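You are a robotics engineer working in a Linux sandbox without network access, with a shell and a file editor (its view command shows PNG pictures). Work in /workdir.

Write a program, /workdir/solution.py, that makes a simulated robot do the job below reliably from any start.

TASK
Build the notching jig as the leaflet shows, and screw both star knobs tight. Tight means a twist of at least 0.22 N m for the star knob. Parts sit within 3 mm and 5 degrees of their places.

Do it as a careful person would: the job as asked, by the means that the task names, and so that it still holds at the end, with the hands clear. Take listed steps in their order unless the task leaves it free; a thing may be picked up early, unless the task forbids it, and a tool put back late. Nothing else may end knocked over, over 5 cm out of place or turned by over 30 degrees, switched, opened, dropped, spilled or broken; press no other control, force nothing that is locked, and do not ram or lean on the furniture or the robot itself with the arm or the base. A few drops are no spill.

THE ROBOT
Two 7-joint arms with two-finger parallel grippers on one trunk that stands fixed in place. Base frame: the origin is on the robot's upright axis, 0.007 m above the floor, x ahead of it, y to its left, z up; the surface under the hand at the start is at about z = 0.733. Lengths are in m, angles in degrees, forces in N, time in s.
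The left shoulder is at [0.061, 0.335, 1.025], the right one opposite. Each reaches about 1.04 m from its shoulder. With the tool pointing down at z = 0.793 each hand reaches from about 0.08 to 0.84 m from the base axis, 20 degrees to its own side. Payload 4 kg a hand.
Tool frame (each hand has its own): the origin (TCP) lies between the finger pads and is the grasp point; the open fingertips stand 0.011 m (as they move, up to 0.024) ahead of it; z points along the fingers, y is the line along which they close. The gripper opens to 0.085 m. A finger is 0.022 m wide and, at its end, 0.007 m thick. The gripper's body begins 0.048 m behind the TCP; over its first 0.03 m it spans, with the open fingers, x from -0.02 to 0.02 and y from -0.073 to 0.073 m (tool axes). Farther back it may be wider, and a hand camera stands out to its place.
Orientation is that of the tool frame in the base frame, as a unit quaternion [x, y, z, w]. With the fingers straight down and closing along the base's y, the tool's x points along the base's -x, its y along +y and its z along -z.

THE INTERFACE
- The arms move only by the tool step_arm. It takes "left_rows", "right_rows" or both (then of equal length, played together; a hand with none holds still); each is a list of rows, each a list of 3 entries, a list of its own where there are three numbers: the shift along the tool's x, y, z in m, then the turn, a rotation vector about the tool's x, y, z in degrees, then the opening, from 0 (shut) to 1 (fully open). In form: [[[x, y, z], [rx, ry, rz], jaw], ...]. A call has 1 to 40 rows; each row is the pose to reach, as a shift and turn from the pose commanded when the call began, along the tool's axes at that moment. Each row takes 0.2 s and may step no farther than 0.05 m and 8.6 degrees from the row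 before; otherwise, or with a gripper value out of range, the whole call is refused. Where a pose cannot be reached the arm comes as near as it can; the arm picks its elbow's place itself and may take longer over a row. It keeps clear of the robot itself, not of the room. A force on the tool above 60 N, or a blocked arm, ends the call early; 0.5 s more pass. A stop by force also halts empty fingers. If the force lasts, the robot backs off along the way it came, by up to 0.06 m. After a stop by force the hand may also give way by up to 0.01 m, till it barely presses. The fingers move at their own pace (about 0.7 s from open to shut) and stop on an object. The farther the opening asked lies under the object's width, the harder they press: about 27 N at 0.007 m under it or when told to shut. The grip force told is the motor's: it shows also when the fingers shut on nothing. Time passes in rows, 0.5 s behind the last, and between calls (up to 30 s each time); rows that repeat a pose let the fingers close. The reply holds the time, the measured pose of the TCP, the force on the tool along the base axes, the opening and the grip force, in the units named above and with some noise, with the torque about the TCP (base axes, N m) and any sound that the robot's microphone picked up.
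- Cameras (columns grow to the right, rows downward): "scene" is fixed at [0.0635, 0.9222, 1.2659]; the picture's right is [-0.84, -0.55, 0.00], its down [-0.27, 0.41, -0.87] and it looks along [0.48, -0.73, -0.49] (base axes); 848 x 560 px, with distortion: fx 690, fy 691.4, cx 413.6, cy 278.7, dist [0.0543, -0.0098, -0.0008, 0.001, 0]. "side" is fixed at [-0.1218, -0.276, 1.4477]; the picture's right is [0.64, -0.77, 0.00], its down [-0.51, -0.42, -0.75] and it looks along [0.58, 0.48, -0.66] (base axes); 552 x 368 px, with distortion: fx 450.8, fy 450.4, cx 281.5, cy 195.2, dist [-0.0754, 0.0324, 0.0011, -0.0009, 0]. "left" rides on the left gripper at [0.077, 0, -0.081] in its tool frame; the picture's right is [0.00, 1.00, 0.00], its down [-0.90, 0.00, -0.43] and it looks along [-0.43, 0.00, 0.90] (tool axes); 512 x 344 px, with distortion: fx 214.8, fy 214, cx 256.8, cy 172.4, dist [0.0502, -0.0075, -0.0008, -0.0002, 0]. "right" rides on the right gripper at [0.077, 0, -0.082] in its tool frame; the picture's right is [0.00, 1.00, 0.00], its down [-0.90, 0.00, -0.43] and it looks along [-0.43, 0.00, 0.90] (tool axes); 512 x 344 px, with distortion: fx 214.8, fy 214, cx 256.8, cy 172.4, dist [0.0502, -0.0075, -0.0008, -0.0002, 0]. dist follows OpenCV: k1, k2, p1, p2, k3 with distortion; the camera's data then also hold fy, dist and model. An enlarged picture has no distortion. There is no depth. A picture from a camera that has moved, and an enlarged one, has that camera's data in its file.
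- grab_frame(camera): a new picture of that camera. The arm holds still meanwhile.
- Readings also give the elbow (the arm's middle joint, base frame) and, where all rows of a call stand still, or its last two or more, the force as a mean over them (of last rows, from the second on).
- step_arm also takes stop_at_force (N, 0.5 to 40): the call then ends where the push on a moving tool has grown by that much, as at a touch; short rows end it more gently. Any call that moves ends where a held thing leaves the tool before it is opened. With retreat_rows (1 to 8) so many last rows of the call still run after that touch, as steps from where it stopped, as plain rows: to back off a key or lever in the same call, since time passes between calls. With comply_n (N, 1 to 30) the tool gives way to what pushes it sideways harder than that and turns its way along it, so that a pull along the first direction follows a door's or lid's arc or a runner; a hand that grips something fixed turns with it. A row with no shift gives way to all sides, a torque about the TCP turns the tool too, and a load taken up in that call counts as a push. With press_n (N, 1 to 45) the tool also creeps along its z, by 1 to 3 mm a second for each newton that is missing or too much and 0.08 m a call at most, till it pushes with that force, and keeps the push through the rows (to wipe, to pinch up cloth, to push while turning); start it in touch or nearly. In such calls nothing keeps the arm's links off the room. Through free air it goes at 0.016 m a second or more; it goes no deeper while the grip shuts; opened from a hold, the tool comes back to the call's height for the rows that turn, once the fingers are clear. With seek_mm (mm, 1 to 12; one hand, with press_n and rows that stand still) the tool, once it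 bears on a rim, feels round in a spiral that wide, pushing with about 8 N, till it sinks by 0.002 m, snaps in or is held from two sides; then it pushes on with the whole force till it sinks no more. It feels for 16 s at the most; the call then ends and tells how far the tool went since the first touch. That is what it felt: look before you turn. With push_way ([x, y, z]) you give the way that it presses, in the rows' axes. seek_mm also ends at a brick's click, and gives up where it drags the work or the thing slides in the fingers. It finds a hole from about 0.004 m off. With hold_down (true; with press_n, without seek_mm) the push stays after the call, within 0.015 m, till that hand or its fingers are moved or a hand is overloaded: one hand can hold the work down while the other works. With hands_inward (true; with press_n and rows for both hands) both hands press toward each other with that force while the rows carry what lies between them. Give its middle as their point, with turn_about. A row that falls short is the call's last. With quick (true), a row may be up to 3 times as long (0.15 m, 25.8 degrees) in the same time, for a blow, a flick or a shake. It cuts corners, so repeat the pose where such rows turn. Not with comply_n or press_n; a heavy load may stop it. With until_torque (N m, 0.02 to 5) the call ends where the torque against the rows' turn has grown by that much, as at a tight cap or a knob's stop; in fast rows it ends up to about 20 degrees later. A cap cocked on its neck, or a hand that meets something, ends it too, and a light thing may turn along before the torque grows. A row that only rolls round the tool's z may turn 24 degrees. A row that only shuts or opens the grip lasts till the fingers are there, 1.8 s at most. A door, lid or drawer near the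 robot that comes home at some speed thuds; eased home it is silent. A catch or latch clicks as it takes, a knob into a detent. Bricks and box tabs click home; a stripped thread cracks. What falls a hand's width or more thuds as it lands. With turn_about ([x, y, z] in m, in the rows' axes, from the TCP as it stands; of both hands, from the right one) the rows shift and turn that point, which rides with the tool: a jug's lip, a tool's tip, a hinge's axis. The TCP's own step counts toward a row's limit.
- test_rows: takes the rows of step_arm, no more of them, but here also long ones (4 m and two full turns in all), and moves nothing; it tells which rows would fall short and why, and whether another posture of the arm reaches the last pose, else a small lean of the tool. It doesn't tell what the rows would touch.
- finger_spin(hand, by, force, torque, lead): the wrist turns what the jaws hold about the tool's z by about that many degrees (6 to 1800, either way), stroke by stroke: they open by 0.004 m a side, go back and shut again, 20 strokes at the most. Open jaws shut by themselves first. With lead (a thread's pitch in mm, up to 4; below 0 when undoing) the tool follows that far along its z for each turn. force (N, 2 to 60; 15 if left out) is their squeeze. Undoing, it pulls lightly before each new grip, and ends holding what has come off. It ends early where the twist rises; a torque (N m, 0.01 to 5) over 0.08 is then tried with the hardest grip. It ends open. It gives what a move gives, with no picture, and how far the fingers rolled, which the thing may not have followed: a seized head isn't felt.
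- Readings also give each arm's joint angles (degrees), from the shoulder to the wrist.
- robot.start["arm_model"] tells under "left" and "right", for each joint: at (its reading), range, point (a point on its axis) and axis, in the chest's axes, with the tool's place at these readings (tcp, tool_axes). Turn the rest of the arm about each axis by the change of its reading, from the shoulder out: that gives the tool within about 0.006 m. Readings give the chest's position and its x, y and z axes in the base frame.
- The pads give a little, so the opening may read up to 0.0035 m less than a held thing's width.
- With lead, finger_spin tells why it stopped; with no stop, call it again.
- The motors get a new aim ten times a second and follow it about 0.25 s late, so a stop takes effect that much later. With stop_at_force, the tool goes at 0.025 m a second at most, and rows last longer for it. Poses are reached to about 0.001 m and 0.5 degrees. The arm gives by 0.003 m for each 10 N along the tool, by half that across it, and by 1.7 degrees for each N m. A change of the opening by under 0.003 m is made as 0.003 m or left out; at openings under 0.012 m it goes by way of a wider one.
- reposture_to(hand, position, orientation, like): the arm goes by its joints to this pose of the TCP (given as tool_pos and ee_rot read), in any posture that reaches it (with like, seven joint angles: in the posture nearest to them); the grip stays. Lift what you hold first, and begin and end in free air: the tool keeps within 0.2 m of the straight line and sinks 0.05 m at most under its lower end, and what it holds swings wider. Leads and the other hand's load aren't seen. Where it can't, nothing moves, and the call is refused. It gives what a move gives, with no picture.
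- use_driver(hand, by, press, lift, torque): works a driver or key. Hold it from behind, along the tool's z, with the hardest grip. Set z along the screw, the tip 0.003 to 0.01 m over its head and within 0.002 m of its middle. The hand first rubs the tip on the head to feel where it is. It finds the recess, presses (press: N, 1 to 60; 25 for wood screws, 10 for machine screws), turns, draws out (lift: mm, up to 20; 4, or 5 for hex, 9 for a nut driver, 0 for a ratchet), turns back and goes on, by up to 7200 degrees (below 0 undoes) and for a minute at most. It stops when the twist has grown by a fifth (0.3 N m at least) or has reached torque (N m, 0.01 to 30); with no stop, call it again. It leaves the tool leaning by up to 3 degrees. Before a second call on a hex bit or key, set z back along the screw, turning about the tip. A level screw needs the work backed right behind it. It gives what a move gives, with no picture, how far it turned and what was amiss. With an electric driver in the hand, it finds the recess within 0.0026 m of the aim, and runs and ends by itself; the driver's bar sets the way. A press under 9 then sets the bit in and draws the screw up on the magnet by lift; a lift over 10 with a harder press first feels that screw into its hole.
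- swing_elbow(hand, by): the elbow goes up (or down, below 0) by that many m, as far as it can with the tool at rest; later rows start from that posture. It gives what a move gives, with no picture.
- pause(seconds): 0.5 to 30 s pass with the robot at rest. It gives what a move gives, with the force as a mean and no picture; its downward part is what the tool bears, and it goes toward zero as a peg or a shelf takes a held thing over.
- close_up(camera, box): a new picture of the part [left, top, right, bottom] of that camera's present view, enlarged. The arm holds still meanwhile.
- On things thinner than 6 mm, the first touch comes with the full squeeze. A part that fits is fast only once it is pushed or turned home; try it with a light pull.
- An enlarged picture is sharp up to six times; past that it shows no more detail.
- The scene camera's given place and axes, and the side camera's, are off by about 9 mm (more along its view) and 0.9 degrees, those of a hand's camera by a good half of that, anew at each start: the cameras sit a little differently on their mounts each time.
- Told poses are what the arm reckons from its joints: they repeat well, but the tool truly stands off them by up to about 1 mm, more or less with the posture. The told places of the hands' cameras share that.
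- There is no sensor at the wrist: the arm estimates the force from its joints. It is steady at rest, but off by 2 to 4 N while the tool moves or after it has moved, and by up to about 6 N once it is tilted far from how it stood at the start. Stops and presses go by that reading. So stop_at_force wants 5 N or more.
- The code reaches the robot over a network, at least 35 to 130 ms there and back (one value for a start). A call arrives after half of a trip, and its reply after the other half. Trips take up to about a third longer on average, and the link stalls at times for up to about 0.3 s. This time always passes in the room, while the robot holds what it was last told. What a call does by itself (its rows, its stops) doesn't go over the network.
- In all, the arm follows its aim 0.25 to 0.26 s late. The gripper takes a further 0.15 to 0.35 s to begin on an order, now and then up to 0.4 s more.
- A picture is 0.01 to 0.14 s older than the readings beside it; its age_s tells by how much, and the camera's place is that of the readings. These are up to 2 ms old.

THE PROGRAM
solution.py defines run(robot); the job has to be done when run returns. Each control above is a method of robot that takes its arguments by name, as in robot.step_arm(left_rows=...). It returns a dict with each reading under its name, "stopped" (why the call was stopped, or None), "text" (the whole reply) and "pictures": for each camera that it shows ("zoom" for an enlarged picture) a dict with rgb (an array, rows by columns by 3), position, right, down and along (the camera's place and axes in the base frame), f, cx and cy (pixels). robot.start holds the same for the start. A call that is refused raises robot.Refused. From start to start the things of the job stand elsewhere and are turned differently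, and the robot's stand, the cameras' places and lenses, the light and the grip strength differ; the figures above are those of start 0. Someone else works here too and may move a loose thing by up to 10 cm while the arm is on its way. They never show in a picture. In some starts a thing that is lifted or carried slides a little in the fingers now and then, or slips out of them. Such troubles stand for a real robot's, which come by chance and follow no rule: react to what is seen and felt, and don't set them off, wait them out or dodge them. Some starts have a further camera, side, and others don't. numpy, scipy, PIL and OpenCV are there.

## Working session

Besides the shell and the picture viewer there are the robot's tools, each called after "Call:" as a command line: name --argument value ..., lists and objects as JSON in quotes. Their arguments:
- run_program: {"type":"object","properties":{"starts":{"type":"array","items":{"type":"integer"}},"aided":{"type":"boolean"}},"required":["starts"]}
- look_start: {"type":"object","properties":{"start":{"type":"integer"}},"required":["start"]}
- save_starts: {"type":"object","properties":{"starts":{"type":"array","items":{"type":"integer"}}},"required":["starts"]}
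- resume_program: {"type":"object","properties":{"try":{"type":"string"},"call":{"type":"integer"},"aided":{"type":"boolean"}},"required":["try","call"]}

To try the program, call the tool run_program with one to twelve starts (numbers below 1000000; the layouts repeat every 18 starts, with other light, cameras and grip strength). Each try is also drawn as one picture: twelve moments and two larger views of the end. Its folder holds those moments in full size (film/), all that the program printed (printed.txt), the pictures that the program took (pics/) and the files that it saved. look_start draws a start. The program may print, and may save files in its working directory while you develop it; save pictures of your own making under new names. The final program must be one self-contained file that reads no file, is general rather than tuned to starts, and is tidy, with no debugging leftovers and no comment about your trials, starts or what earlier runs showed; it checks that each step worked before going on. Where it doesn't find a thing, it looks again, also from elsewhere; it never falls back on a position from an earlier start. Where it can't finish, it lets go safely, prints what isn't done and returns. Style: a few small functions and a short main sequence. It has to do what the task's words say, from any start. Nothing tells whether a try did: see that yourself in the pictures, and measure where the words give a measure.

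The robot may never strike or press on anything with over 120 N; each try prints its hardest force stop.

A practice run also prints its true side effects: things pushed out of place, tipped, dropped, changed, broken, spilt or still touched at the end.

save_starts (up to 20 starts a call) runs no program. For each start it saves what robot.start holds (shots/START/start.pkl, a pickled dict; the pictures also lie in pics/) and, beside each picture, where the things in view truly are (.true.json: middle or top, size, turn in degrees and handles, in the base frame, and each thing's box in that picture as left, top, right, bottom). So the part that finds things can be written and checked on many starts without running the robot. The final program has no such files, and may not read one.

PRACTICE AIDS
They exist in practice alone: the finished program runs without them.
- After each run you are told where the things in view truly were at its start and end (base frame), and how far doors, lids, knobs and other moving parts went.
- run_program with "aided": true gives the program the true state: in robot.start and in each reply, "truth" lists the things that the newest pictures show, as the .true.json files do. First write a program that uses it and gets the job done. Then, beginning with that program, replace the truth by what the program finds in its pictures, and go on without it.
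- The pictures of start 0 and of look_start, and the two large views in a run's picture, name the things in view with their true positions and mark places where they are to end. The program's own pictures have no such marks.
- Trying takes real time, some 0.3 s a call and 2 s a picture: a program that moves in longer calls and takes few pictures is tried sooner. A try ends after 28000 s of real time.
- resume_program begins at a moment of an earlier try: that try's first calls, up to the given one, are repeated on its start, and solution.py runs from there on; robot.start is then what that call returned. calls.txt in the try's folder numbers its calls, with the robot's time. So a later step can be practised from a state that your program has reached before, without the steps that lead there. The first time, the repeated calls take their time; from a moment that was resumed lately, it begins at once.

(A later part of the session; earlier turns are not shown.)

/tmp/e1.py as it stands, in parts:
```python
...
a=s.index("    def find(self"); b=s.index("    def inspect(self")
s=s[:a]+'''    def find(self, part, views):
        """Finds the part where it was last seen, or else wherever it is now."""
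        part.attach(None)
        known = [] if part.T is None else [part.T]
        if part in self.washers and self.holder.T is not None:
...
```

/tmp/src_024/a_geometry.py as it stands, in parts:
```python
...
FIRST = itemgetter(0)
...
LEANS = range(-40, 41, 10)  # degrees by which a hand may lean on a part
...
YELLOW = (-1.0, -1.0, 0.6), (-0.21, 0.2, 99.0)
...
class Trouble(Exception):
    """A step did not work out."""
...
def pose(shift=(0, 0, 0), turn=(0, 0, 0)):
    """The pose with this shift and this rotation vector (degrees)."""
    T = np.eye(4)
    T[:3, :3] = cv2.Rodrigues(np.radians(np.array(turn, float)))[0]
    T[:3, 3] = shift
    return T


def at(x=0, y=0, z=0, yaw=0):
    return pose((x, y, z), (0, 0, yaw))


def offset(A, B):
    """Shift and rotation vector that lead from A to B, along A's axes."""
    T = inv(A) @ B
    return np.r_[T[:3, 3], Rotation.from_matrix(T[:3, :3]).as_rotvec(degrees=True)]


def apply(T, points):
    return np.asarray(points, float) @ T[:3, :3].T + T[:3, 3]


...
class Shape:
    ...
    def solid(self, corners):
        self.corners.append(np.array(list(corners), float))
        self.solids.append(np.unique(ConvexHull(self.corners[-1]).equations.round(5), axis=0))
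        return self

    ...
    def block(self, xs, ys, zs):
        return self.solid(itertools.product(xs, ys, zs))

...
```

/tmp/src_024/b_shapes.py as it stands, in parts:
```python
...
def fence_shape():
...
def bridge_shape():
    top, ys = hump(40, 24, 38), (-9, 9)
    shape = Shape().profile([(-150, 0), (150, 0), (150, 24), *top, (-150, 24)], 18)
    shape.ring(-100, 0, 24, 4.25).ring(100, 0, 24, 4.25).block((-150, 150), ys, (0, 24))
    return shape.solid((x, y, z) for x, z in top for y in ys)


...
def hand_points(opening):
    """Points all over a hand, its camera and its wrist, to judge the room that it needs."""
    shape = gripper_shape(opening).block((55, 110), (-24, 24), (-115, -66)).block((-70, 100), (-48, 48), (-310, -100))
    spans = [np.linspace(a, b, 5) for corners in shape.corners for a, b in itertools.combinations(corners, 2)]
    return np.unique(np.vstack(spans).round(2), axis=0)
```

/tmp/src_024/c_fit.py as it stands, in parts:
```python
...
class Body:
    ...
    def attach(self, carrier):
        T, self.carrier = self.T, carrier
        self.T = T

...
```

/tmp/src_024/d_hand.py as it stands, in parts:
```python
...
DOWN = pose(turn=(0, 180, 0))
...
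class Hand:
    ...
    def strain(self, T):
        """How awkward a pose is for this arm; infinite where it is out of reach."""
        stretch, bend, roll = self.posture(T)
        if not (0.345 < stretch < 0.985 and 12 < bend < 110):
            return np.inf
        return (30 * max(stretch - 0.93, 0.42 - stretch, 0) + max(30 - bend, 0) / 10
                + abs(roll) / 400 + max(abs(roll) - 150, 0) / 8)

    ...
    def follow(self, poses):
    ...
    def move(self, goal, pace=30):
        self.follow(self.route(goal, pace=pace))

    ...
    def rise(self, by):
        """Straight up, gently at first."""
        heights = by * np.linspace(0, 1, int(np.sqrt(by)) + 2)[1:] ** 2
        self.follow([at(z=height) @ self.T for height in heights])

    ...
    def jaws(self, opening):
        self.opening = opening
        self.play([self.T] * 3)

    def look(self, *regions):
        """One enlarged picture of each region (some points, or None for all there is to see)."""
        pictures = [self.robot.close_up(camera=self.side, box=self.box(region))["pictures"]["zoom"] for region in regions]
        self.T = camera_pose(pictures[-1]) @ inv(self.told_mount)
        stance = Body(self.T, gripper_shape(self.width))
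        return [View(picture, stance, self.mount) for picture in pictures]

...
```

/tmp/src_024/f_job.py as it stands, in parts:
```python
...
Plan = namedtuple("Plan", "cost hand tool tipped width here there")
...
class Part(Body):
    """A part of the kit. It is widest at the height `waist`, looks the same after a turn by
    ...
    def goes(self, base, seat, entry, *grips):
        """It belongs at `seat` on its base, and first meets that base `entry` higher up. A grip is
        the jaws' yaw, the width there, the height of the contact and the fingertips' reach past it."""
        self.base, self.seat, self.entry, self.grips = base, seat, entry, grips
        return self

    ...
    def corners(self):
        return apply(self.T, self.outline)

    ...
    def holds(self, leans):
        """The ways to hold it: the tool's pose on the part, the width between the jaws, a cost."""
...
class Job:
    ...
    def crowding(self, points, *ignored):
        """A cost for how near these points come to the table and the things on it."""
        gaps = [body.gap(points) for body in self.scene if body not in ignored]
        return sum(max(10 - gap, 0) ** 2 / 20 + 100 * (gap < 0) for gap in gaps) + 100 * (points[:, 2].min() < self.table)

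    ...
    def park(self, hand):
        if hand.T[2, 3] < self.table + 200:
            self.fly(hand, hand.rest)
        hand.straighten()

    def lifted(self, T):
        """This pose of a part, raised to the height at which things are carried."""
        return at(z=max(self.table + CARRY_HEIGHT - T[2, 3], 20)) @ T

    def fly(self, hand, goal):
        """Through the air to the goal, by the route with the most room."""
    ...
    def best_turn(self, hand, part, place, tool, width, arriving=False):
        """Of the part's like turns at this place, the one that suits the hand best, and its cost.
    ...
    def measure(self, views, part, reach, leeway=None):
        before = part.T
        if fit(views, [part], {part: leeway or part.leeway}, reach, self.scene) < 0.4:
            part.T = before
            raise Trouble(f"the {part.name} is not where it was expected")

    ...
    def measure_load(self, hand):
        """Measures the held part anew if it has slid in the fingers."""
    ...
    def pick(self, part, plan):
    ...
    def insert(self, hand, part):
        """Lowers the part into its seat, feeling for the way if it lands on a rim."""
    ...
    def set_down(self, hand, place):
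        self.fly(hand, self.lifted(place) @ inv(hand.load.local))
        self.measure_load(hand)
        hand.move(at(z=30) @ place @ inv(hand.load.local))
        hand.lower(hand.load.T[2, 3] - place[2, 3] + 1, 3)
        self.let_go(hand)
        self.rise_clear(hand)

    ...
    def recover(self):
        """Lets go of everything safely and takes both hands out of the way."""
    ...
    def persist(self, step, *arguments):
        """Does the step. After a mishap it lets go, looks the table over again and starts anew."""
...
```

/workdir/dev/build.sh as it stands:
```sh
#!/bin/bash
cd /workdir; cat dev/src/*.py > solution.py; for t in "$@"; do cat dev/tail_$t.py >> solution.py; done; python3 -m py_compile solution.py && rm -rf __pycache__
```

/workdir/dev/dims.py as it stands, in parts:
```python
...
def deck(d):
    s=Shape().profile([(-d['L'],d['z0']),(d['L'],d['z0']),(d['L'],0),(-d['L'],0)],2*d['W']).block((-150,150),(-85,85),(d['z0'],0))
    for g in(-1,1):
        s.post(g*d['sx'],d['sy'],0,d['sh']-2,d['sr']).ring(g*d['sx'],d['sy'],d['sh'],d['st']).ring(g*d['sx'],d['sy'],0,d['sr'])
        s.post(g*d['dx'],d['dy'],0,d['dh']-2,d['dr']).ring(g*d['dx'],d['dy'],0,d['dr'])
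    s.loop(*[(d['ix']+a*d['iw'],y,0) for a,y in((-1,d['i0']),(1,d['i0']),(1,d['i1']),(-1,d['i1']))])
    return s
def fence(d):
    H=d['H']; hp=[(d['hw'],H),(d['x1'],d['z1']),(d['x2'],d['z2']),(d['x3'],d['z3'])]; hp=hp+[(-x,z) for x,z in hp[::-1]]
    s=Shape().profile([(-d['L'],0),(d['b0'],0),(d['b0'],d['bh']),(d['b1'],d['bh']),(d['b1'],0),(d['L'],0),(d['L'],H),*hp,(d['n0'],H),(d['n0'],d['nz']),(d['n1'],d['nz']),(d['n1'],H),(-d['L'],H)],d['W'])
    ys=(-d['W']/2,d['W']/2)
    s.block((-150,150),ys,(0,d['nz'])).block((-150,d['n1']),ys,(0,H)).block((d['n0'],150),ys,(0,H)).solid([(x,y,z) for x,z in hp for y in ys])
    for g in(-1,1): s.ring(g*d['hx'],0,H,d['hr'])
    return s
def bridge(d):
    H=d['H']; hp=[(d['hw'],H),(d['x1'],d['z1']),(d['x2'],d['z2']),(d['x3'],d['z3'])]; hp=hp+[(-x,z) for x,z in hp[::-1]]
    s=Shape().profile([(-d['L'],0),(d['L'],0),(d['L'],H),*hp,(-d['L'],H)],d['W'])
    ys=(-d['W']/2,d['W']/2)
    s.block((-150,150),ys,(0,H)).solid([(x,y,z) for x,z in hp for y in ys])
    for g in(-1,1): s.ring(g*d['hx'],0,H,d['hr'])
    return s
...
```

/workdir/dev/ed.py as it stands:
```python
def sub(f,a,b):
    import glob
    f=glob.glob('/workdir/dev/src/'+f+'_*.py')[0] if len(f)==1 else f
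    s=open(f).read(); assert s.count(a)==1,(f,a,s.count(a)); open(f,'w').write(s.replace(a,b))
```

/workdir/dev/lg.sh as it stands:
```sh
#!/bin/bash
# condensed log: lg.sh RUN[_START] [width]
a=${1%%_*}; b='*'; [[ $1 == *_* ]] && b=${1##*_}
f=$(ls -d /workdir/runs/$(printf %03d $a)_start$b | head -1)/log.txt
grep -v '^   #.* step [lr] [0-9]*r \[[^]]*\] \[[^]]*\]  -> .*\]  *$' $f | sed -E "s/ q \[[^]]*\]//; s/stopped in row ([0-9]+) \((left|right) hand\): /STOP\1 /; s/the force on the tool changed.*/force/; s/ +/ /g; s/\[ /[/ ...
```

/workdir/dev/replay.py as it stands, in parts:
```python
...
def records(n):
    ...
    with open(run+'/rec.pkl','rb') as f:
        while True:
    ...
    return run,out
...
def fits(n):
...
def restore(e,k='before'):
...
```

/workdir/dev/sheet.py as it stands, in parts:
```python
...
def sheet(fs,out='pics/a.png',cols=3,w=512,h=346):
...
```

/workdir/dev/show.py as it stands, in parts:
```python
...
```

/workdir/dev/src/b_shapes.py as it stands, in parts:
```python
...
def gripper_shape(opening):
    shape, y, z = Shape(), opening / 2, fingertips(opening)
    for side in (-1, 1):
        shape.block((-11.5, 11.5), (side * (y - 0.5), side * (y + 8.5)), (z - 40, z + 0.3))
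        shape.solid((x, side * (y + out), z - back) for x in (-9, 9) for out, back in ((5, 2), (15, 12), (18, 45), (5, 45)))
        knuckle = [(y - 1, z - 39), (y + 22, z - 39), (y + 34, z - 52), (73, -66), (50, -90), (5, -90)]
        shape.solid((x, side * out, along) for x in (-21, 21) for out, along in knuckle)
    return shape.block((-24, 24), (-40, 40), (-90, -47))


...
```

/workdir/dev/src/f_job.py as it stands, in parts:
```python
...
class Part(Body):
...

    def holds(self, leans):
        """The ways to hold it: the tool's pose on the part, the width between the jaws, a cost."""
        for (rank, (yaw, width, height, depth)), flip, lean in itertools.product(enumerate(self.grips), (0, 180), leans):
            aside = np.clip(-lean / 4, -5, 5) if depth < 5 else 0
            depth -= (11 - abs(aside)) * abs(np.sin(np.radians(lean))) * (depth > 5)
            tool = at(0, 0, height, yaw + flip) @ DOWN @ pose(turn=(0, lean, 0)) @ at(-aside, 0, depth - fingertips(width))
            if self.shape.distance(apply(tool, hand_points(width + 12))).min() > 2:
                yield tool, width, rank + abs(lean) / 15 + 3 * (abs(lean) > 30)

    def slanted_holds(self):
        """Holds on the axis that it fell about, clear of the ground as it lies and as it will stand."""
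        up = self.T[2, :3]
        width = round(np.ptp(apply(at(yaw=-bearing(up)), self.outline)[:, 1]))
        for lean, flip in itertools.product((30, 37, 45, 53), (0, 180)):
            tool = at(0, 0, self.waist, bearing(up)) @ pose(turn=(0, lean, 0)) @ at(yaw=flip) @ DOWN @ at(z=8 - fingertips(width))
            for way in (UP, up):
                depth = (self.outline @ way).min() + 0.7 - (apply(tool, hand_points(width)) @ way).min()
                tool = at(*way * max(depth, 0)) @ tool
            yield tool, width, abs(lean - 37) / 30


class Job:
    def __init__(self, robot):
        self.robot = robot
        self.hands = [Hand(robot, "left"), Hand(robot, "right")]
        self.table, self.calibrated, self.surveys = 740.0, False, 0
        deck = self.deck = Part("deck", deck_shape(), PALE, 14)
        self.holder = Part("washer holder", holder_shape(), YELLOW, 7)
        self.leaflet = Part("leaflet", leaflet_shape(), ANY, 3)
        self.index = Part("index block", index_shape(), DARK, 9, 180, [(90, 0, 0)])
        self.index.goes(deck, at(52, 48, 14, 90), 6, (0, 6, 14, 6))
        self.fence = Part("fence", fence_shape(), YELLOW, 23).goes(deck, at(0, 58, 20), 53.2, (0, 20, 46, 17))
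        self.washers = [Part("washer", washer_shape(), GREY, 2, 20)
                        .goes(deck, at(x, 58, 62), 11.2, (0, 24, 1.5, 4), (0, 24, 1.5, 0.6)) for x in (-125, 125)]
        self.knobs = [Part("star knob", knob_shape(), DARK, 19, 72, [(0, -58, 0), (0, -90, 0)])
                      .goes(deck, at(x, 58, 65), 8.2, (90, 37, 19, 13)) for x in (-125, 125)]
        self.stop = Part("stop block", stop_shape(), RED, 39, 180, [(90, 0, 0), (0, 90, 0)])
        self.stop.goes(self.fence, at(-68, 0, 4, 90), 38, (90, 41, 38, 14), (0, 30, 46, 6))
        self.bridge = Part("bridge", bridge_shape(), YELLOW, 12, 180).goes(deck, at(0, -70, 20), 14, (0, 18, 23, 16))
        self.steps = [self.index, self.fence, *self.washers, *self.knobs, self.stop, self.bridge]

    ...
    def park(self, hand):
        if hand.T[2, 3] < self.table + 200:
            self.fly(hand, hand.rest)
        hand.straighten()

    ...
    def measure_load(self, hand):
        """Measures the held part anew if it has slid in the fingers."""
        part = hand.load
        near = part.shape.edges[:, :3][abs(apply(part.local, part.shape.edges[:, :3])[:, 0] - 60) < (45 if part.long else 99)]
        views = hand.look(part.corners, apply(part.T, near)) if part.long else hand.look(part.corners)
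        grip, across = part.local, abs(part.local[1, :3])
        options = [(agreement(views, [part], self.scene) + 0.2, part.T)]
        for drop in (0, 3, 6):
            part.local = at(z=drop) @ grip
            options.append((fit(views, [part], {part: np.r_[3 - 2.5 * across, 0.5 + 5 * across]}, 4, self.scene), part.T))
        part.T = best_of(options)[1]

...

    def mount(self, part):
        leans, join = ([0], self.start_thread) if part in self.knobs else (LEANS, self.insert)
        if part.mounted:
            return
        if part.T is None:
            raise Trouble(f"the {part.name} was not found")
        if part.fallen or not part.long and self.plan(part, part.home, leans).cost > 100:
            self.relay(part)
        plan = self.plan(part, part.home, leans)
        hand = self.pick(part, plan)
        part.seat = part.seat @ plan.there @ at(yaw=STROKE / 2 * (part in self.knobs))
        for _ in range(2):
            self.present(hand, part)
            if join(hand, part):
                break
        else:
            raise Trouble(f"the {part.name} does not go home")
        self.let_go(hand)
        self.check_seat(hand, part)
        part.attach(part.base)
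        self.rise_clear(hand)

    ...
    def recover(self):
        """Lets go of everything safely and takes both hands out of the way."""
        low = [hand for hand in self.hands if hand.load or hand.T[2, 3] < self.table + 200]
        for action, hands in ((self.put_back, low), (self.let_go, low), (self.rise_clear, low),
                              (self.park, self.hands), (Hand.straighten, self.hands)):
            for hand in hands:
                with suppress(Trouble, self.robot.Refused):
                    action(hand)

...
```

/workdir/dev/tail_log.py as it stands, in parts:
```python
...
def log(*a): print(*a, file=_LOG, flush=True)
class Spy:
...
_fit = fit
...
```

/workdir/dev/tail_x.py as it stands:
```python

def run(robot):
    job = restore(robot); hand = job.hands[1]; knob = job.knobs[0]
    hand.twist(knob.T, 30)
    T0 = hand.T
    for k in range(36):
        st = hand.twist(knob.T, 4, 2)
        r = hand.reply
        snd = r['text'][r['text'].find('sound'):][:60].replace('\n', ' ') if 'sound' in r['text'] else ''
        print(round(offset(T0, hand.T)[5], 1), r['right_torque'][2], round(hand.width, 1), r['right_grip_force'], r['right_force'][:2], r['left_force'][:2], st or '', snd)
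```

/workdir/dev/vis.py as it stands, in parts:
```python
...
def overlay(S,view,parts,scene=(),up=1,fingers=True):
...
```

```bash
cd /workdir && cat > /tmp/t.py <<'EOF'
import sys; sys.path.insert(0,'/workdir/dev')
from replay import *; import vis, replay
_r=replay.records
replay.records=lambda n:(lambda a:(a[0],a[1][:215]))(_r(n))
S,recs,F=fits('24_25'); ims=[]; lab=[]; seen=set()
for e in F:
    p=e['parts'][0]
    if p.name!='fence' or e['reach']!=4 or len(e['views'])!=2 or e['call'] in seen: continue
    seen.add(e['call']); p.carrier=None; restore(e,'before'); H=e['views'][0].stance.T; T0=p.T; out=[]
    g=np.linalg.inv(H)@T0
    nominal=H@np.linalg.inv(S.at(0,0,52.86,0 if g[0,0]<0 else 180)@S.DOWN)
    for drop in (0,4,8,12,16):
      for tilt in (0,-4,4):
        p.T=nominal@S.at(z=52-drop)@S.pose(turn=(0,tilt,0))@S.at(z=-52)
        q=S._fit(e['views'],[p],e['free'],4,e['scene']); out.append((q,drop,tilt,S.offset(nominal,p.T),p.T))
    out.sort(key=lambda o:-o[0]); print(e['call'],[(round(o[0],2),o[1],o[2],o[3][[0,2,4]].round(1).tolist()) for o in out[:4]])
    p.T=out[0][4]
    if len(ims)<4:
      for v in e['views']: ims.append(vis.overlay(S,v,[p],e['scene'],fingers=False)); lab.append(f"{e['call']} {out[0][0]:.2f}")
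vis.sheet(ims,labels=lab)
EOF
python3 /tmp/t.py | sed 's/np.float64//g' | grep -v "SLID\|Trouble\|SOUND"
```

```text
95 [((0.87), 16, -4, [1.0, -24.6, -0.6]), ((0.67), 12, 0, [-0.6, -20.3, 2.4]), ((0.67), 16, 4, [-0.9, -21.1, 2.5]), ((0.66), 16, 0, [-0.7, -20.9, 2.3])]
100 [((0.79), 16, -4, [-0.3, -25.9, 0.4]), ((0.72), 16, 4, [-3.5, -17.8, 6.5]), ((0.69), 16, 0, [-1.5, -21.4, 3.0]), ((0.66), 12, -4, [-0.6, -20.3, 2.5])]
109 [((0.69), 16, 0, [1.3, -19.2, 0.3]), ((0.68), 12, -4, [1.5, -19.0, 0.2]), ((0.68), 16, -4, [1.4, -19.1, 0.3]), ((0.65), 8, -4, [1.7, -18.7, 0.1])]
114 [((0.68), 16, 0, [1.1, -19.4, 0.5]), ((0.66), 12, -4, [1.4, -19.0, 0.3]), ((0.64), 16, 4, [-1.3, -16.8, 3.9]), ((0.63), 8, -4, [-0.0, -15.5, 2.9])]
125 [((0.69), 16, 4, [2.8, -23.9, -2.2]), ((0.68), 16, -4, [2.2, -22.9, -1.3]), ((0.66), 16, 0, [2.2, -23.0, -1.3]), ((0.66), 4, 0, [-2.1, -11.3, 7.1])]
203 [((0.93), 0, 0, [0.0, 0.1, -0.2]), ((0.92), 0, 4, [0.0, 0.1, -0.2]), ((0.92), 4, 0, [0.0, 0.0, -0.3]), ((0.91), 8, 4, [-0.2, -0.1, -0.1])]
208 [((0.87), 4, 4, [-1.3, -6.5, 0.7]), ((0.86), 4, 0, [-0.8, -6.2, 0.4]), ((0.86), 12, 4, [-1.6, -6.8, 0.9]), ((0.85), 8, 4, [-1.4, -6.6, 0.8])]
```

View /workdir/pics/a.png

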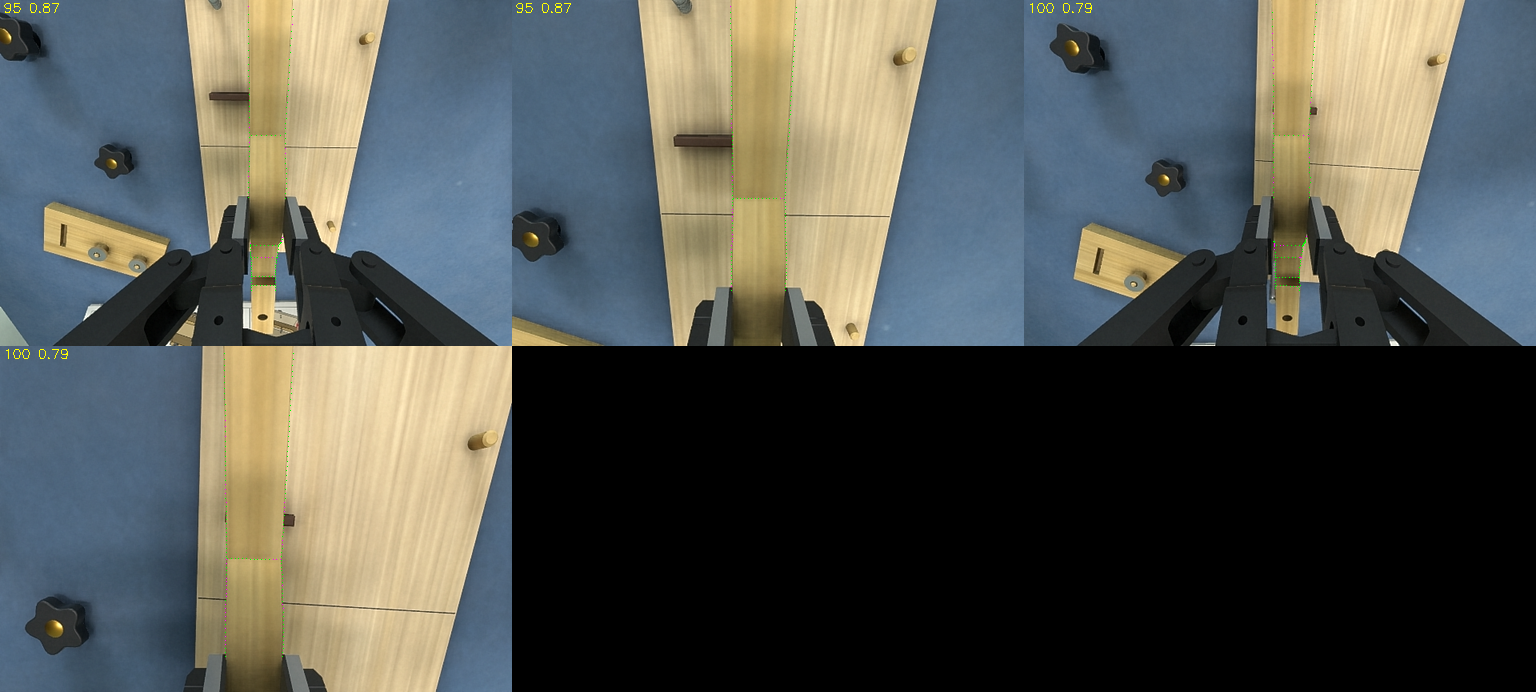

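```bash
cd /workdir && cat > /tmp/e1.py <<'EOF'
import sys; sys.path.insert(0,'/workdir/dev')
from ed import sub
sub('b',"    return shape.block((-24, 24), (-40, 40), (-90, -47))","    return shape.solid((side * x, y, z) for side in (-1, 1) for x, z in ((11, -48), (24, -55), (24, -90)) for y in (-40, 40))")
sub('f',"""        for drop in (0, 3, 6):
            part.local""","""        for drop in range(0, 30 if part.long else 15, 3) if options[0][0] < 1 else ():
            part.local""")
sub('f','''        self.fence = Part("fence", fence_shape(), YELLOW, 23).goes(deck, at(0, 58, 20), 53.2, (0, 20, 46, 17))''',
'''        self.fence = Part("fence", fence_shape(), YELLOW, 23, 360, [(90, 0, 0), (-90, 0, 0)])
        self.fence.goes(deck, at(0, 58, 20), 53.2, (0, 20, 36, 17))''')
sub('f','''        self.bridge = Part("bridge", bridge_shape(), YELLOW, 12, 180).goes(''','''        self.bridge = Part("bridge", bridge_shape(), YELLOW, 12, 180, [(90, 0, 0)])
        self.bridge.goes(''')
sub('f','''    def holds(self, leans):
        """The ways to hold it: the tool's pose on the part, the width between the jaws, a cost."""
        for (rank, (yaw, width, height, depth)), flip, lean in itertools.product(enumerate(self.grips), (0, 180), leans):''',
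'''    def holds(self, leans, grips=None, frame=at()):
        """The ways to hold it: the tool's pose on the part, the width between the jaws, a cost."""
        for (rank, (yaw, width, height, depth)), flip, lean in itertools.product(enumerate(grips or self.grips), (0, 180), leans):''')
sub('f',"tool = at(0, 0, height, yaw + flip) @ DOWN","tool = frame @ at(0, 0, height, yaw + flip) @ DOWN")
sub('f','''    def slanted_holds(self):''','''    def side_holds(self):
        """Holds for a long part that lies on its side, which leave its middle free."""
        width, roll = self.shape.corners[0][:, 2].max(), -90 * np.sign(self.T[2, 1])
        for x in (-100, 100):
            yield from self.holds(LEANS[1:-1], [(0, width, 0, 7)], pose((x, 0, width / 2), (roll, 0, 0)))

    def slanted_holds(self):''')
sub('f','''    def mount(self, part):''','''    def plan_passing(self, part, giver, taker):
        """Its cost, the giver's plan, where the hands meet, the taker's hold and where it puts the part."""
        side = np.sign(part.T[2, 1])
        meeting = at(500, 0, self.table + 180, 180 * (side != giver.sign)) @ pose(turn=(45 * side, 0, 0))
        lift = min((Plan(cost + giver.strain(part.T @ tool) + giver.strain(self.lifted(part.T) @ tool) + giver.strain(meeting @ tool)
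                         + self.crowding(apply(part.T @ tool, hand_points(width + 12)), part), giver, tool, tool, width, at(), at())
                    for tool, width, cost in part.side_holds()), key=FIRST)
        tool, width, _ = min(part.holds([0]), key=lambda hold: taker.strain(meeting @ hold[0]))
        places = [at(x, y, self.table, yaw) for x in (350, 420, 490) for y in range(-150, 250, 50) for yaw in range(0, 360, 30)]
        cost, place = min(((self.crowding(apply(T @ at(z=11), part.shape.edges[::10, :3]), part) + taker.strain(T @ tool)
                            + self.best_turn(giver, part, T, tool, width)[0], T)
                           for T in [*places, self.deck.T @ at(0, -15, 20), self.deck.T @ at(0, -15, 20, 180)]), key=FIRST)
        return lift.cost + cost, lift, meeting, taker, tool, place

    def pass_over(self, part):
        """Stands up a long part that lies on its side, by passing it from one hand to the other."""
        _, lift, meeting, taker, tool, place = min((self.plan_passing(part, *hands) for hands in (self.hands, self.hands[::-1])), key=FIRST)
        giver = self.pick(part, lift)
        giver.rise(70)
        self.fly(giver, meeting @ lift.tool)
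        self.measure_load(giver)
        taker.opening = 50
        self.fly(taker, part.T @ tool @ at(z=-90))
        self.measure(taker.look(None), part, 6, (5, 5, 5, 1, 3, 3))
        taker.move(part.T @ tool, 10)
        taker.jaws(0)
        giver.load, taker.load, part.source = None, part, place
        part.attach(taker)
        part.local = inv(tool)
        giver.jaws(lift.width + 25)
        giver.move(giver.T @ at(z=-80), 10)
        self.park(giver)
        self.set_down(taker, place)

    def mount(self, part):''')
sub('f',"""        if part.fallen or not part.long and""","""        if part.fallen and part.long:
            self.pass_over(part)
        elif part.fallen or not part.long and""")
sub('f',"""        if hand.T[2, 3] < self.table + 200:
            self.fly(hand, hand.rest)""","""        if hand.T[2, 3] < self.table + 280:
            self.fly(hand, hand.rest)""")
sub('f',"hand.load or hand.T[2, 3] < self.table + 200]","hand.load or hand.T[2, 3] < self.table + 230]")
EOF
python3 /tmp/e1.py
cat > dev/tail_drop.py <<'EOF'

# ======== development tail: practise recovery by opening the jaws on the way (run aided: truth is only logged)
def _truth(robot, name):
    for t in robot.grab_frame(camera='scene').get('truth', []):
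        if name.split()[0] in t['name'] and 'holder' not in t['name']: log('  TRUTH', t['name'], t['centre'], 'yaw', t['yaw'], 'tilt', t['tilt'], t['foot_top_z'])
def run(robot):
    robot = Spy(robot); job = Job(robot); job.recover()
    rng = np.random.default_rng(int(robot.start['pictures']['left']['rgb'].sum()))
    present = Job.present; todo = dict(DROPS)
    def dropping(self, hand, part):
        if todo.get(part.name):
            todo[part.name] -= 1
            route = hand.route(self.lifted(part.base.T @ at(y=-0.7 * part.seat[1, 3] * part.long) @ part.seat) @ inv(part.local))
            hand.follow(route[:1 + int(rng.uniform(*SPAN) * len(route))])
            if TILT: hand.move(hand.T @ pose(turn=(TILT * rng.choice([-1, 1]), 0, 0)))
            hand.load = None; part.carrier = part.local = None; hand.jaws(min(hand.width + 12, 85)); _truth(robot, part.name)
            raise Trouble('DROP ' + part.name)
        present(self, hand, part)
    Job.present = dropping
    for part in job.steps:
        if part.name in SKIP or part in (job.washers[1], job.knobs[1]): continue
        try: job.persist(job.mount, part); print('OK', part.name)
        except Trouble as e: print('FAILED', part.name)
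ATTEMPTS = 4
EOF
echo "DROPS={'fence':1,'bridge':1}; SPAN=(0,0.2); TILT=35; SKIP=('index block','washer','star knob','stop block')" > dev/tail_x.py; dev/build.sh log drop x
```

```text
(no output)
```

Call:
run_program --starts '[25,26]' --aided true

```text
start 25: the program ran to its end; ended at 810 s after 349 calls; force stops 0; side effects: none; picture: runs/025_start25/film.png
truly, at the start (base frame, m): jig deck middle [0.389, 0.217, 0.769], turned 180.0 degrees; low bridge middle [0.383, 0.526, 0.751], turned -160.0 degrees; dark index block middle [0.343, -0.044, 0.741], turned -169.0 degrees; notched fence middle [0.433, 0.363, 0.763], turned 10.0 degrees; stop block middle [0.317, -0.163, 0.756], turned -123.0 degrees; washer middle [0.563, 0.028, 0.758], turned -113.0 degrees; washer middle [0.543, -0.021, 0.758], turned -113.0 degrees; star knob middle [0.288, -0.03, 0.745], turned -163.0 degrees; star knob middle [0.409, 0.031, 0.745], turned -88.0 degrees; washer holder middle [0.543, -0.02, 0.747], turned -113.0 degrees; leaflet middle [0.767, 0.123, 0.865], turned -86.0 degrees
truly, at the end (base frame, m): jig deck middle [0.399, 0.211, 0.769], turned 170.0 degrees; low bridge middle [0.41, 0.28, 0.771], turned -10.0 degrees; dark index block middle [0.343, -0.044, 0.741], turned -169.0 degrees; notched fence middle [0.39, 0.154, 0.783], turned 170.0 degrees; stop block middle [0.317, -0.163, 0.756], turned -123.0 degrees; washer middle [0.563, 0.028, 0.758], turned -113.0 degrees; washer middle [0.543, -0.021, 0.758], turned -113.0 degrees; star knob middle [0.288, -0.03, 0.745], turned -163.0 degrees; star knob middle [0.409, 0.031, 0.745], turned -88.0 degrees; washer holder middle [0.543, -0.02, 0.747], turned -113.0 degrees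; leaflet middle [0.767, 0.123, 0.865], turned -86.0 degrees; dark wedge middle [0.328, 0.656, 0.776], turned -91.0 degrees; wedge holder middle [0.328, 0.686, 0.747], turned -91.0 degrees
SOUND thud 59
@ 60 Trouble: DROP fence
SLID fence [-0.49 -7.78  0.26  0.14  0.07  4.68] 117
SLID fence [-1.08 -0.03 -0.29  0.08 -0.25 -0.  ] 148
SLID fence [ 2.59  0.52  1.6  -0.51  1.04 -0.13] 153
@ 169 Trouble: the deck is not where it was expected
OK fence
SOUND thud 204
@ 205 Trouble: DROP bridge
SOUND thud, thud 260
@ 260 Trouble: the bridge slipped out of the fingers
SLID bridge [ 0.16 -4.28 -0.09 -0.21  0.02 -1.59] 304
SLID bridge [ 0.59  0.04 -3.86  0.1   0.32 -0.07] 316
SLID bridge [ 0.45 -0.01  0.29 -0.04 -0.29  0.  ] 338
OK bridge

start 26: the program ran to its end; ended at 807 s after 331 calls; force stops 0; side effects: none; picture: runs/025_start26/film.png
truly, at the start (base frame, m): jig deck middle [0.425, 0.105, 0.785], turned -174.0 degrees; low bridge middle [0.502, 0.452, 0.767], turned -12.0 degrees; dark index block middle [0.375, -0.027, 0.757], turned 69.0 degrees; notched fence middle [0.485, 0.278, 0.779], turned -9.0 degrees; stop block middle [0.393, -0.237, 0.772], turned 125.0 degrees; washer middle [0.511, -0.084, 0.774], turned -53.0 degrees; washer middle [0.544, -0.127, 0.774], turned -53.0 degrees; star knob middle [0.393, -0.126, 0.761], turned 143.0 degrees; star knob middle [0.556, -0.255, 0.761], turned -62.0 degrees; washer holder middle [0.543, -0.126, 0.763], turned -53.0 degrees; leaflet middle [0.828, 0.201, 0.881], turned -85.0 degrees
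truly, at the end (base frame, m): jig deck middle [0.422, 0.11, 0.785], turned -176.0 degrees; low bridge middle [0.417, 0.171, 0.787], turned -1.0 degrees; dark index block middle [0.375, -0.027, 0.757], turned 69.0 degrees; notched fence middle [0.462, 0.25, 0.772], turned -27.0 degrees; stop block middle [0.393, -0.237, 0.772], turned 125.0 degrees; washer middle [0.511, -0.084, 0.774], turned -53.0 degrees; washer middle [0.544, -0.127, 0.774], turned -53.0 degrees; star knob middle [0.393, -0.126, 0.761], turned 143.0 degrees; star knob middle [0.556, -0.255, 0.761], turned -62.0 degrees; washer holder middle [0.543, -0.126, 0.763], turned -53.0 degrees; leaflet middle [0.828, 0.201, 0.881], turned -85.0 degrees; dark wedge middle [0.326, 0.582, 0.792], turned -84.0 degrees
SOUND thud 65
@ 66 Trouble: DROP fence
@ 103 Trouble: the fence was not found
@ 135 Trouble: the fence was not found
@ 167 Trouble: the fence was not found
FAILED fence
SOUND thud 179
@ 180 Trouble: DROP bridge
@ 229 Trouble: the bridge slipped out of the fingers
SLID bridge [-0.5  -0.48 -0.09  0.76 -0.05 -0.09] 281
SLID bridge [-0.39 -0.04 -1.37 -0.01  0.86 -0.18] 293
SLID bridge [-0.1   0.09 -0.71 -0.02  1.01 -0.22] 322
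OK bridge
```

```bash
cd /workdir && dev/lg.sh 25_26 150 | tail -28; echo; dev/lg.sh 25_25 150 | awk '/SET_DOWN/,/TROUBLE the deck/' | grep -v "FIND\|PLAN\| 4 r12\|fence\] 2 r4" | head -32
```

```text
PICK [bridge] call 298
 #301 t=738.8 repo r -> [329.9 -500.1 1060.7] F [0.3, 0.4, 2.6] Tz 0.11 w 28.1 0.1 
 fit [bridge] 1 r4 q=0.82 [-1.82 -0.91 -0.03 0. 0. -0.06] @ [423.99 120.45 768.17] -174.51
 fit [bridge] 1 r2 q=0.88 [0.09 -0.13 -0.03 0. 0. 0.03] @ [423.89 120.56 768.14] -174.47
 #311 t=753.4 step l 16r [0.34 0.19 43.64] [-0. -0. -0.] {stop_at_force: 8} -> [423.7 120.8 798.4] F [1.5, -0.8, 0.4] Tz 0.23 w 30.4 0.0 
 fit [bridge] 1 r2 q=0.94 [-0. -0.36 -0.1 0. -0.01 -0.03] @ [423.85 120.92 768.04] -174.61
PRESENT [left, bridge] call 314
 agreement [bridge] 0.92
 fit [deck] 2 r6 q=0.97 [-0.17 0.32 -0.09 -0.01 -0. 0.03] @ [425.15 104.45 747.36] -174.29
 agreement [bridge] 0.63
 fit [bridge] 2 r4 q=0.96 [-0.1 0.09 -0.71 -0.02 1.01 -0.22] @ [418.36 173.84 786.02] -174.49
 fit [bridge] 2 r4 q=0.95 [-0.1 0.08 2.26 -0.06 1.03 -0.22] @ [418.36 173.85 785.99] -174.49
 fit [bridge] 2 r4 q=0.95 [-0.09 0.09 5.23 -0.06 1.04 -0.21] @ [418.35 173.85 785.96] -174.49
 fit [bridge] 2 r4 q=0.88 [-0.14 0.11 7.84 -0.07 1.32 -0.2] @ [418.41 173.84 785.57] -174.48
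 fit [bridge] 2 r4 q=0.87 [-0.28 0.12 10.06 -0.02 1.93 -0.22] @ [418.55 173.85 784.79] -174.49
 fit [bridge] 2 r4 q=0.83 [-0.32 0.12 12.84 -0.03 2.1 -0.22] @ [418.6 173.86 784.57] -174.5
 fit [bridge] 2 r4 q=0.83 [-0.49 0.07 15.05 -0.04 2.76 -0.26] @ [418.77 173.94 783.79] -174.54
 fit [bridge] 2 r4 q=0.30 [-3.96 0.08 17.21 -0.12 3.62 -0.24] @ [422.23 174.28 782.97] -174.52
 fit [bridge] 2 r4 q=0.35 [-5.51 0.05 18.36 -0.08 5.19 -0.29] @ [423.78 174.48 781.12] -174.57
 fit [bridge] 2 r4 q=0.32 [-6.53 -0.08 19.42 -0.09 6.73 -0.39] @ [424.8 174.72 779.19] -174.68
 SLID bridge [-0.1 0.09 -0.71 -0.02 1.01 -0.22]
INSERT [left, bridge] call 323
 #324 t=764.9 step l 15r [0.2 0.05 20.22] [0. 0. -0.] {stop_at_force: 8} -> [418.7 174. 815.8] F [-0.3, -0.2, 0.8] Tz 0.18 w 18.0 39.0 STOP5 force
 #325 t=782.1 step l 6r [0. 0. 0.] [-0. -0. -0.] {press_n: 7, seek_mm: 2} -> [418.6 173.1 810.8] F [4.1, 0.6, 5.4] Tz 0.31 w 18.0 38.7 {the left tool 
 #326 t=800.2 step l 6r [0. 0. 0.] [0. 0. -0.] {press_n: 7, seek_mm: 2} -> [419. 170.6 798.1] F [0.8, 0.3, 2.3] Tz 0.16 w 18.0 39.1 STOP6 it sank and 
CHECK_SEAT [left, bridge] call 328
 fit [deck] 2 r4 q=0.99 [2.18 -5.78 0.08 0.02 -0. -1.61] @ [422.4 109.99 747.44] -175.9
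 fit [bridge] 2 r2 q=0.47 [0.01 -1.21 -0. -0. -0. 0.03] @ [417.28 181.01 767.46] -175.87

SET_DOWN [right] call 127
 agreement [fence] 0.83
 #132 t=320.4 step r 12r [-0.06 0.02 31.03] [0. 0. 0.] {stop_at_force: 8} -> [489. -149.7 773.7] F [-1.1, 1.0, -0.2] Tz -0.09 w 20.0 35.7 
 plan 0.44 right [-0. -0. -42.86 -0. -0. -180.] 0.0
PICK [fence] call 135
 fit [fence] 1 r4 q=0.87 [1.56 -0.04 0. 0. -0.01 0.03] @ [490.18 -150.39 730.84] -30.1
 fit [fence] 1 r2 q=0.80 [-0.21 -0.34 0.01 0. -0. -0.03] @ [489.83 -150.58 730.85] -30.12
 #141 t=335.7 step r 20r [0.29 -0.19 55.69] [0. 0. -0.] {stop_at_force: 8} -> [490.7 -151. 773.6] F [-1.9, 1.9, 2.0] Tz -0.18 w 30.4 0.1 
 fit [fence] 1 r2 q=0.57 [0. 0.19 0.01 0. -0.01 -0.03] @ [489.93 -150.41 730.86] -30.07
PRESENT [right, fence] call 144
 agreement [fence] 0.41
 SLID fence [-1.08 -0.03 -0.29 0.08 -0.25 -0.]
 fit [deck] 2 r6 q=0.98 [0.74 -1.14 -0.09 0.01 0.01 -0.07] @ [387.79 213.13 731.98] 177.89
 agreement [fence] 0.05
 SLID fence [2.59 0.52 1.6 -0.51 1.04 -0.13]
INSERT [right, fence] call 161
 #162 t=368.5 step r 39r [-0.59 0.24 58.87] [0. 0. -0.] {stop_at_force: 8} -> [386.5 156.3 800.9] F [-1.5, 1.4, 1.2] Tz -0.08 w 20.0 35.6 STOP37 force
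 #163 t=385.6 step r 6r [-0. 0. -0.] [-0. 0. 0.] {press_n: 7, seek_mm: 2} -> [386.3 155.9 798.7] F [0.9, -2.7, 7.9] Tz 0.04 w 20.0 36.0 {the right too
 #164 t=402.4 step r 6r [0. 0. 0.] [0. 0. 0.] {press_n: 7, seek_mm: 2} -> [387.4 154.5 796.1] F [0.7, 1.1, 5.8] Tz 0.08 w 20.0 36.0 {the right tool we
 #165 t=419.1 step r 6r [-0. 0. 0.] [-0. -0. -0.] {press_n: 7, seek_mm: 4} -> [388.1 155. 792.2] F [-2.1, 1.7, 5.2] Tz -0.14 w 20.0 35.7 {the right to
CHECK_SEAT [right, fence] call 167
 fit [deck] 2 r4 q=0.29 [-8.92 0.1 -0.02 -0. -0.01 -4.49] @ [396.7 212.71 731.98] 173.4
TROUBLE the deck is not where it was expected 169
SET_DOWN [right] call 313
 agreement [bridge] 0.09
 fit [bridge] 2 r4 q=0.58 [0.59 0.04 -3.86 0.1 0.32 -0.07] @ [490.14 -150.28 835.02] -30.08
 fit [bridge] 2 r4 q=0.56 [0.59 0.04 -0.9 0.11 0.32 -0.07] @ [490.14 -150.28 834.98] -30.08
 fit [bridge] 2 r4 q=0.56 [0.63 0.04 2.08 0.12 0.31 -0.07] @ [490.18 -150.3 834.96] -30.08
 fit [bridge] 2 r4 q=0.56 [0.53 0.04 5.02 0.09 0.28 -0.07] @ [490.09 -150.25 834.91] -30.09
 fit [bridge] 2 r4 q=0.51 [0.83 0.05 7.77 0.11 0.1 -0.08] @ [490.35 -150.38 834.65] -30.09
 fit [bridge] 2 r4 q=0.48 [0.98 0.05 10.77 0.11 0.1 -0.08] @ [490.48 -150.46 834.65] -30.1
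 fit [bridge] 2 r4 q=0.38 [3.44 0.03 12.84 0.06 -0.69 -0.08] @ [492.6 -151.7 833.72] -30.1
```

```bash
cd /workdir && cat > /tmp/t.py <<'EOF'
import sys; sys.path.insert(0,'/workdir/dev')
from replay import *
from scipy.spatial.transform import Rotation as R
run,recs=records('25_25')
for i in range(161,168):
    n,kw,r=recs[i]
    d=[(t['centre'],t['yaw'],t['tilt']) for t in r.get('truth',[]) if t['name'] in('jig deck','notched fence')][:2]
    print(i,R.from_quat(r['right_ee_rot']).as_euler('ZYX',degrees=True).round(1),r['right_torque'],d, (r['stopped'] or '')[:70])
EOF
python3 /tmp/t.py; for r in runs/02[34]*; do grep -A2 CHECK_SEAT $r/log.txt | grep " fit" | sed -E "s/ *fit \['(...)[^]]*\] [0-9] r[0-9] q=([0-9.]+).*/\1 \2/" | tr '\n' ' ' | sed 's/dec 0\./d/g; s/ 0\././g'; echo; done; cat dev/ins.sh; dev/ins.sh runs/02[34]* | head -40
```

```text
161 [ 178.4   -0.6 -179.8] [0.01, -0.07, -0.14] [([0.39, 0.213, 0.769], 178.0, 0), ([0.388, 0.155, 0.833], 178.0, 0)] 
162 [ 178.3   -0.5 -179.9] [-0.24, -0.24, -0.08] [([0.39, 0.213, 0.769], 178.0, 0), ([0.388, 0.156, 0.783], 178.0, 0)] stopped in row 37 (right hand): the force on the tool changed by as mu
163 [ 177.3   -0.6 -180. ] [-0.16, 0.34, 0.04] [([0.39, 0.213, 0.769], 178.0, 0), ([0.388, 0.155, 0.783], 177.0, 0)] 
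164 [174.2  -0.9 179.9] [-0.3, 0.0, 0.08] [([0.394, 0.211, 0.769], 175.0, 0), ([0.389, 0.154, 0.783], 175.0, 0)] 
165 [ 170.5   -0.8 -179.9] [-0.21, -0.01, -0.14] [([0.399, 0.211, 0.769], 170.0, 0), ([0.39, 0.154, 0.783], 170.0, 0)] 
166 [ 170.5   -0.8 -179.8] [-0.18, -0.04, -0.1] [([0.399, 0.211, 0.769], 170.0, 0), ([0.39, 0.154, 0.783], 170.0, 0)] 
167 [ 170.5   -0.8 -179.9] [-0.07, 0.2, -0.2] [([0.399, 0.211, 0.769], 170.0, 0), ([0.39, 0.154, 0.783], 170.0, 0)] 
d91 ind.90 d96 fen.92 d93 was.93 d89 was.90 d94 sta.84 d92 sta.90 d97 sto.92 d99 bri.87 
d97 ind.93 d99 fen.92 d92 was.92 d92 was.90 d89 sta.92 d92 sta.89 d95 sto.89 d99 bri.92 
d88 ind.83 d95 fen.87 d94 was.92 d94 was.91 d91 sta.81 d79 sta.82 d71 sto.85 d97 bri.74 
d99 ind.93 d97 fen.92 d97 was.94 d86 was.95 d66 sta.90 d95 sta.91 d98 sto.94 d98 bri.91 
d90 ind.93 d97 fen.84 d95 was.90 d83 was.91 d78 sta.92 d97 sta.96 d78 sto.88 d86 bri.94 
d98 ind.88 d97 fen.93 d95 was.89 d91 was.84 d96 sta.94 d98 sta.77 d90 sto.95 d98 bri.80 
d91 ind.84 d97 fen.93 d97 was.91 d97 was.91 d72 sta.87 d91 sta.89 d98 sto.93 d98 bri.76 
d90 ind.88 d96 fen.91 d73 was.89 d91 was.87 d72 sta.89 d62 sta.88 d93 sto.93 d98 bri.91 
d97 ind.91 d97 fen.89 d76 was.95 d93 was.92 d92 sta.82 d89 sta.90 d97 sto.93 d99 bri.79 
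d71 ind.93 d98 fen.86 d98 was.93 d97 was.94 d96 sta.90 d95 sta.89 d92 sto.94 d82 bri.86 
d93 ind.90 d96 fen.89 d87 was.92 d92 was.88 d96 sta.90 d93 sta.91 d98 sto.89 d95 bri.73 
d85 ind.84 d97 fen.90 d94 was.91 d89 was.83 d97 sta.89 d97 sta.89 d90 sto.95 
d96 ind.85 d98 fen.89 d95 was.93 d91 was.91 d92 sta.86 d98 sta.91 d82 sto.95 
d92 ind.91 d97 fen.94 d92 was.92 d95 was.94 d86 sta.92 d93 sta.88 d97 sto.95 d99 bri.91 
d94 ind.89 d88 fen.92 d79 was.88 d81 was.90 d75 sta.81 d97 sta.88 d92 sto.86 d95 bri.75 
d95 ind.89 d98 fen.96 d77 was.93 d78 was.87 d98 sta.90 d71 sta.79 d97 sto.91 d99 bri.87 
#!/bin/bash
# summary of insertions
for d in "$@"; do echo -n "$(basename $d): "; awk '/^INSERT/{gsub(/.*, .|.\] call.*/,""); printf "| %s ", substr($0,1,5); on=1; next} /^[A-Z]/{on=0} on && /seek_mm/{printf "S"; next} on && /press_n/{printf "P"; next} on && /stop_at_force/{printf (/stopped/ ? "f" : "l")}' $d/log.txt; echo; done
023_start10: | index fS| fence l| washe l| washe l| stop  fS| bridg l
023_start12: | index l| fence l| washe l| washe l| stop  l| bridg l
023_start14: | index l| fence l| washe l| washe l| stop  fS| bridg l
023_start16: | index l| fence l| washe l| washe l| stop  fS| bridg l
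024_start18: | index l| fence l| washe l| washe l| stop  fS| bridg l
024_start19: | index l| fence l| washe l| washe l| stop  fS| bridg l
024_start20: | index fS| fence l| washe l| washe l| stop  l| bridg l
024_start21: | index fS| fence l| washe l| washe l| stop  l| bridg l
024_start22: | index l| fence l| washe l| washe l| stop  fS| bridg l
024_start23: | index l| fence l| washe l| washe l| stop  fS| bridg fS
024_start24: | index fS| fence l| washe l| washe l| stop  fS| bridg l
024_start25: | index fS| fence fSSS| fence fSSS| fence l| washe l| washe l| stop  fS
024_start26: | index fS| fence l| washe l| washe l| stop  fS
024_start27: | index l| fence l| washe l| washe l| stop  l| bridg l
024_start29: | index fS| fence l| washe l| washe l| stop  fS| bridg l
024_start31: | index fS| fence l| washe l| washe l| stop  l| bridg l
```

```bash
cd /workdir && for r in runs/02[34]*; do grep "agreement" $r/log.txt | sed -E "s/ *agreement \['(...)[^]]*\] 0?/\1/" | tr '\n' ' '; echo; done | head -8; python3 dev/show.py 25_25 160:fence:1 316:bridge > /dev/null; grep -A14 "PRESENT \['right', 'fence" runs/025_start25/log.txt | tail -1 | cut -c1-100; awk '/agreement \[.fence.\] 0.05/,/SLID/' runs/025_start25/log.txt | cut -c1-90
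```

```text
ind.8 ind.81 fen.88 fen.89 was.91 was.94 was.9 was.96 sta.92 sta.92 sta.9 sta.94 sta.94 sta.94 sto.93 sto.92 bri.55 bri.64 
ind.84 ind.86 fen.69 fen.68 was.96 was.96 was.87 was.88 sta.84 sta.86 sta.85 sta.85 sta.88 sta.89 sto.93 sto.95 bri.86 bri.77 
ind.95 ind.96 fen.66 fen.66 was.54 was.97 was.97 was.98 sta.89 sta.91 sta.87 sta.91 sta.93 sta.88 sto.93 sto.95 bri.59 bri.45 
ind.74 ind.79 fen.83 fen.87 was.95 was.94 was.92 was.96 sta.91 sta.9 sta.9 sta.93 sta.92 sta.9 sto.96 sto.95 bri.71 bri.91 
ind.93 ind.96 fen.18 fen.96 was.97 was.97 was.35 was.95 sta.91 sta.89 sta.88 sta.76 sta.8 sta.86 sto.93 sto.93 bri.85 bri.77 
ind.93 ind.91 fen.36 fen.82 was.96 was.97 was.93 was.98 sta.91 sta.89 sta.95 sta.82 sta.81 sta.78 sto.77 sto.75 bri.83 bri.81 
ind.95 ind.92 fen.77 fen.66 was.86 was.86 was.94 was.98 sta.86 sta.92 sta.84 sta.83 sta.81 sta.84 sto.84 sto.83 bri.63 bri.42 
ind.88 ind.86 fen.72 fen.65 was.91 was.97 was.94 was.97 sta.97 sta.89 sta.92 sta.93 sta.88 sta.92 sta.91 sto.92 sto.91 bri.77 bri.72 
  SLID fence [-1.08 -0.03 -0.29  0.08 -0.25 -0.  ]
  agreement ['fence'] 0.05
  fit ['fence'] 2 r4 q=0.65 0.0s [ 2.59  0.52  1.6  -0.51  1.04 -0.13] @ [383.03 154.83 81
  fit ['fence'] 2 r4 q=0.63 0.0s [ 4.35  0.32  1.12 -0.47 -2.03  0.01] @ [381.3  155.1  80
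  fit ['fence'] 2 r4 q=0.65 0.0s [ 4.17  0.37  3.87 -0.41 -1.93  0.07] @ [381.49 155.07 80
  fit ['fence'] 2 r4 q=0.64 0.0s [ 4.13  0.38  6.8  -0.4  -1.92  0.09] @ [381.54 155.06 80
  fit ['fence'] 2 r4 q=0.62 0.0s [ 6.13  0.51  6.95 -0.2  -4.92 -0.01] @ [379.55 155.01 80
  fit ['fence'] 2 r4 q=0.60 0.1s [ 6.13  0.55  9.93 -0.19 -4.91 -0.02] @ [379.56 154.99 80
  fit ['fence'] 2 r4 q=0.63 0.0s [ 6.06  0.54 12.84 -0.17 -4.88  0.01] @ [379.64 155.01 80
  fit ['fence'] 2 r4 q=0.54 0.1s [ 7.02  0.59 14.21 -0.08 -6.4  -0.  ] @ [378.69 155.01 80
  fit ['fence'] 2 r4 q=0.42 0.1s [ 8.54  0.81 15.1   0.02 -8.62 -0.19] @ [377.18 154.86 80
  fit ['fence'] 2 r4 q=0.16 0.1s [10.79  0.54 18.62 -0.12 -6.99  0.18] @ [374.95 155.21 80
  SLID fence [ 2.59  0.52  1.6  -0.51  1.04 -0.13]Traceback (most recent call last):
  File "/workdir/dev/show.py", line 9, in <module>
    e=es[int(a[2]) if len(a)>2 else 0]; restore(e,'after')
      ~~^^^^^^^^^^^^^^^^^^^^^^^^^^^^^^
IndexError: list index out of range
```

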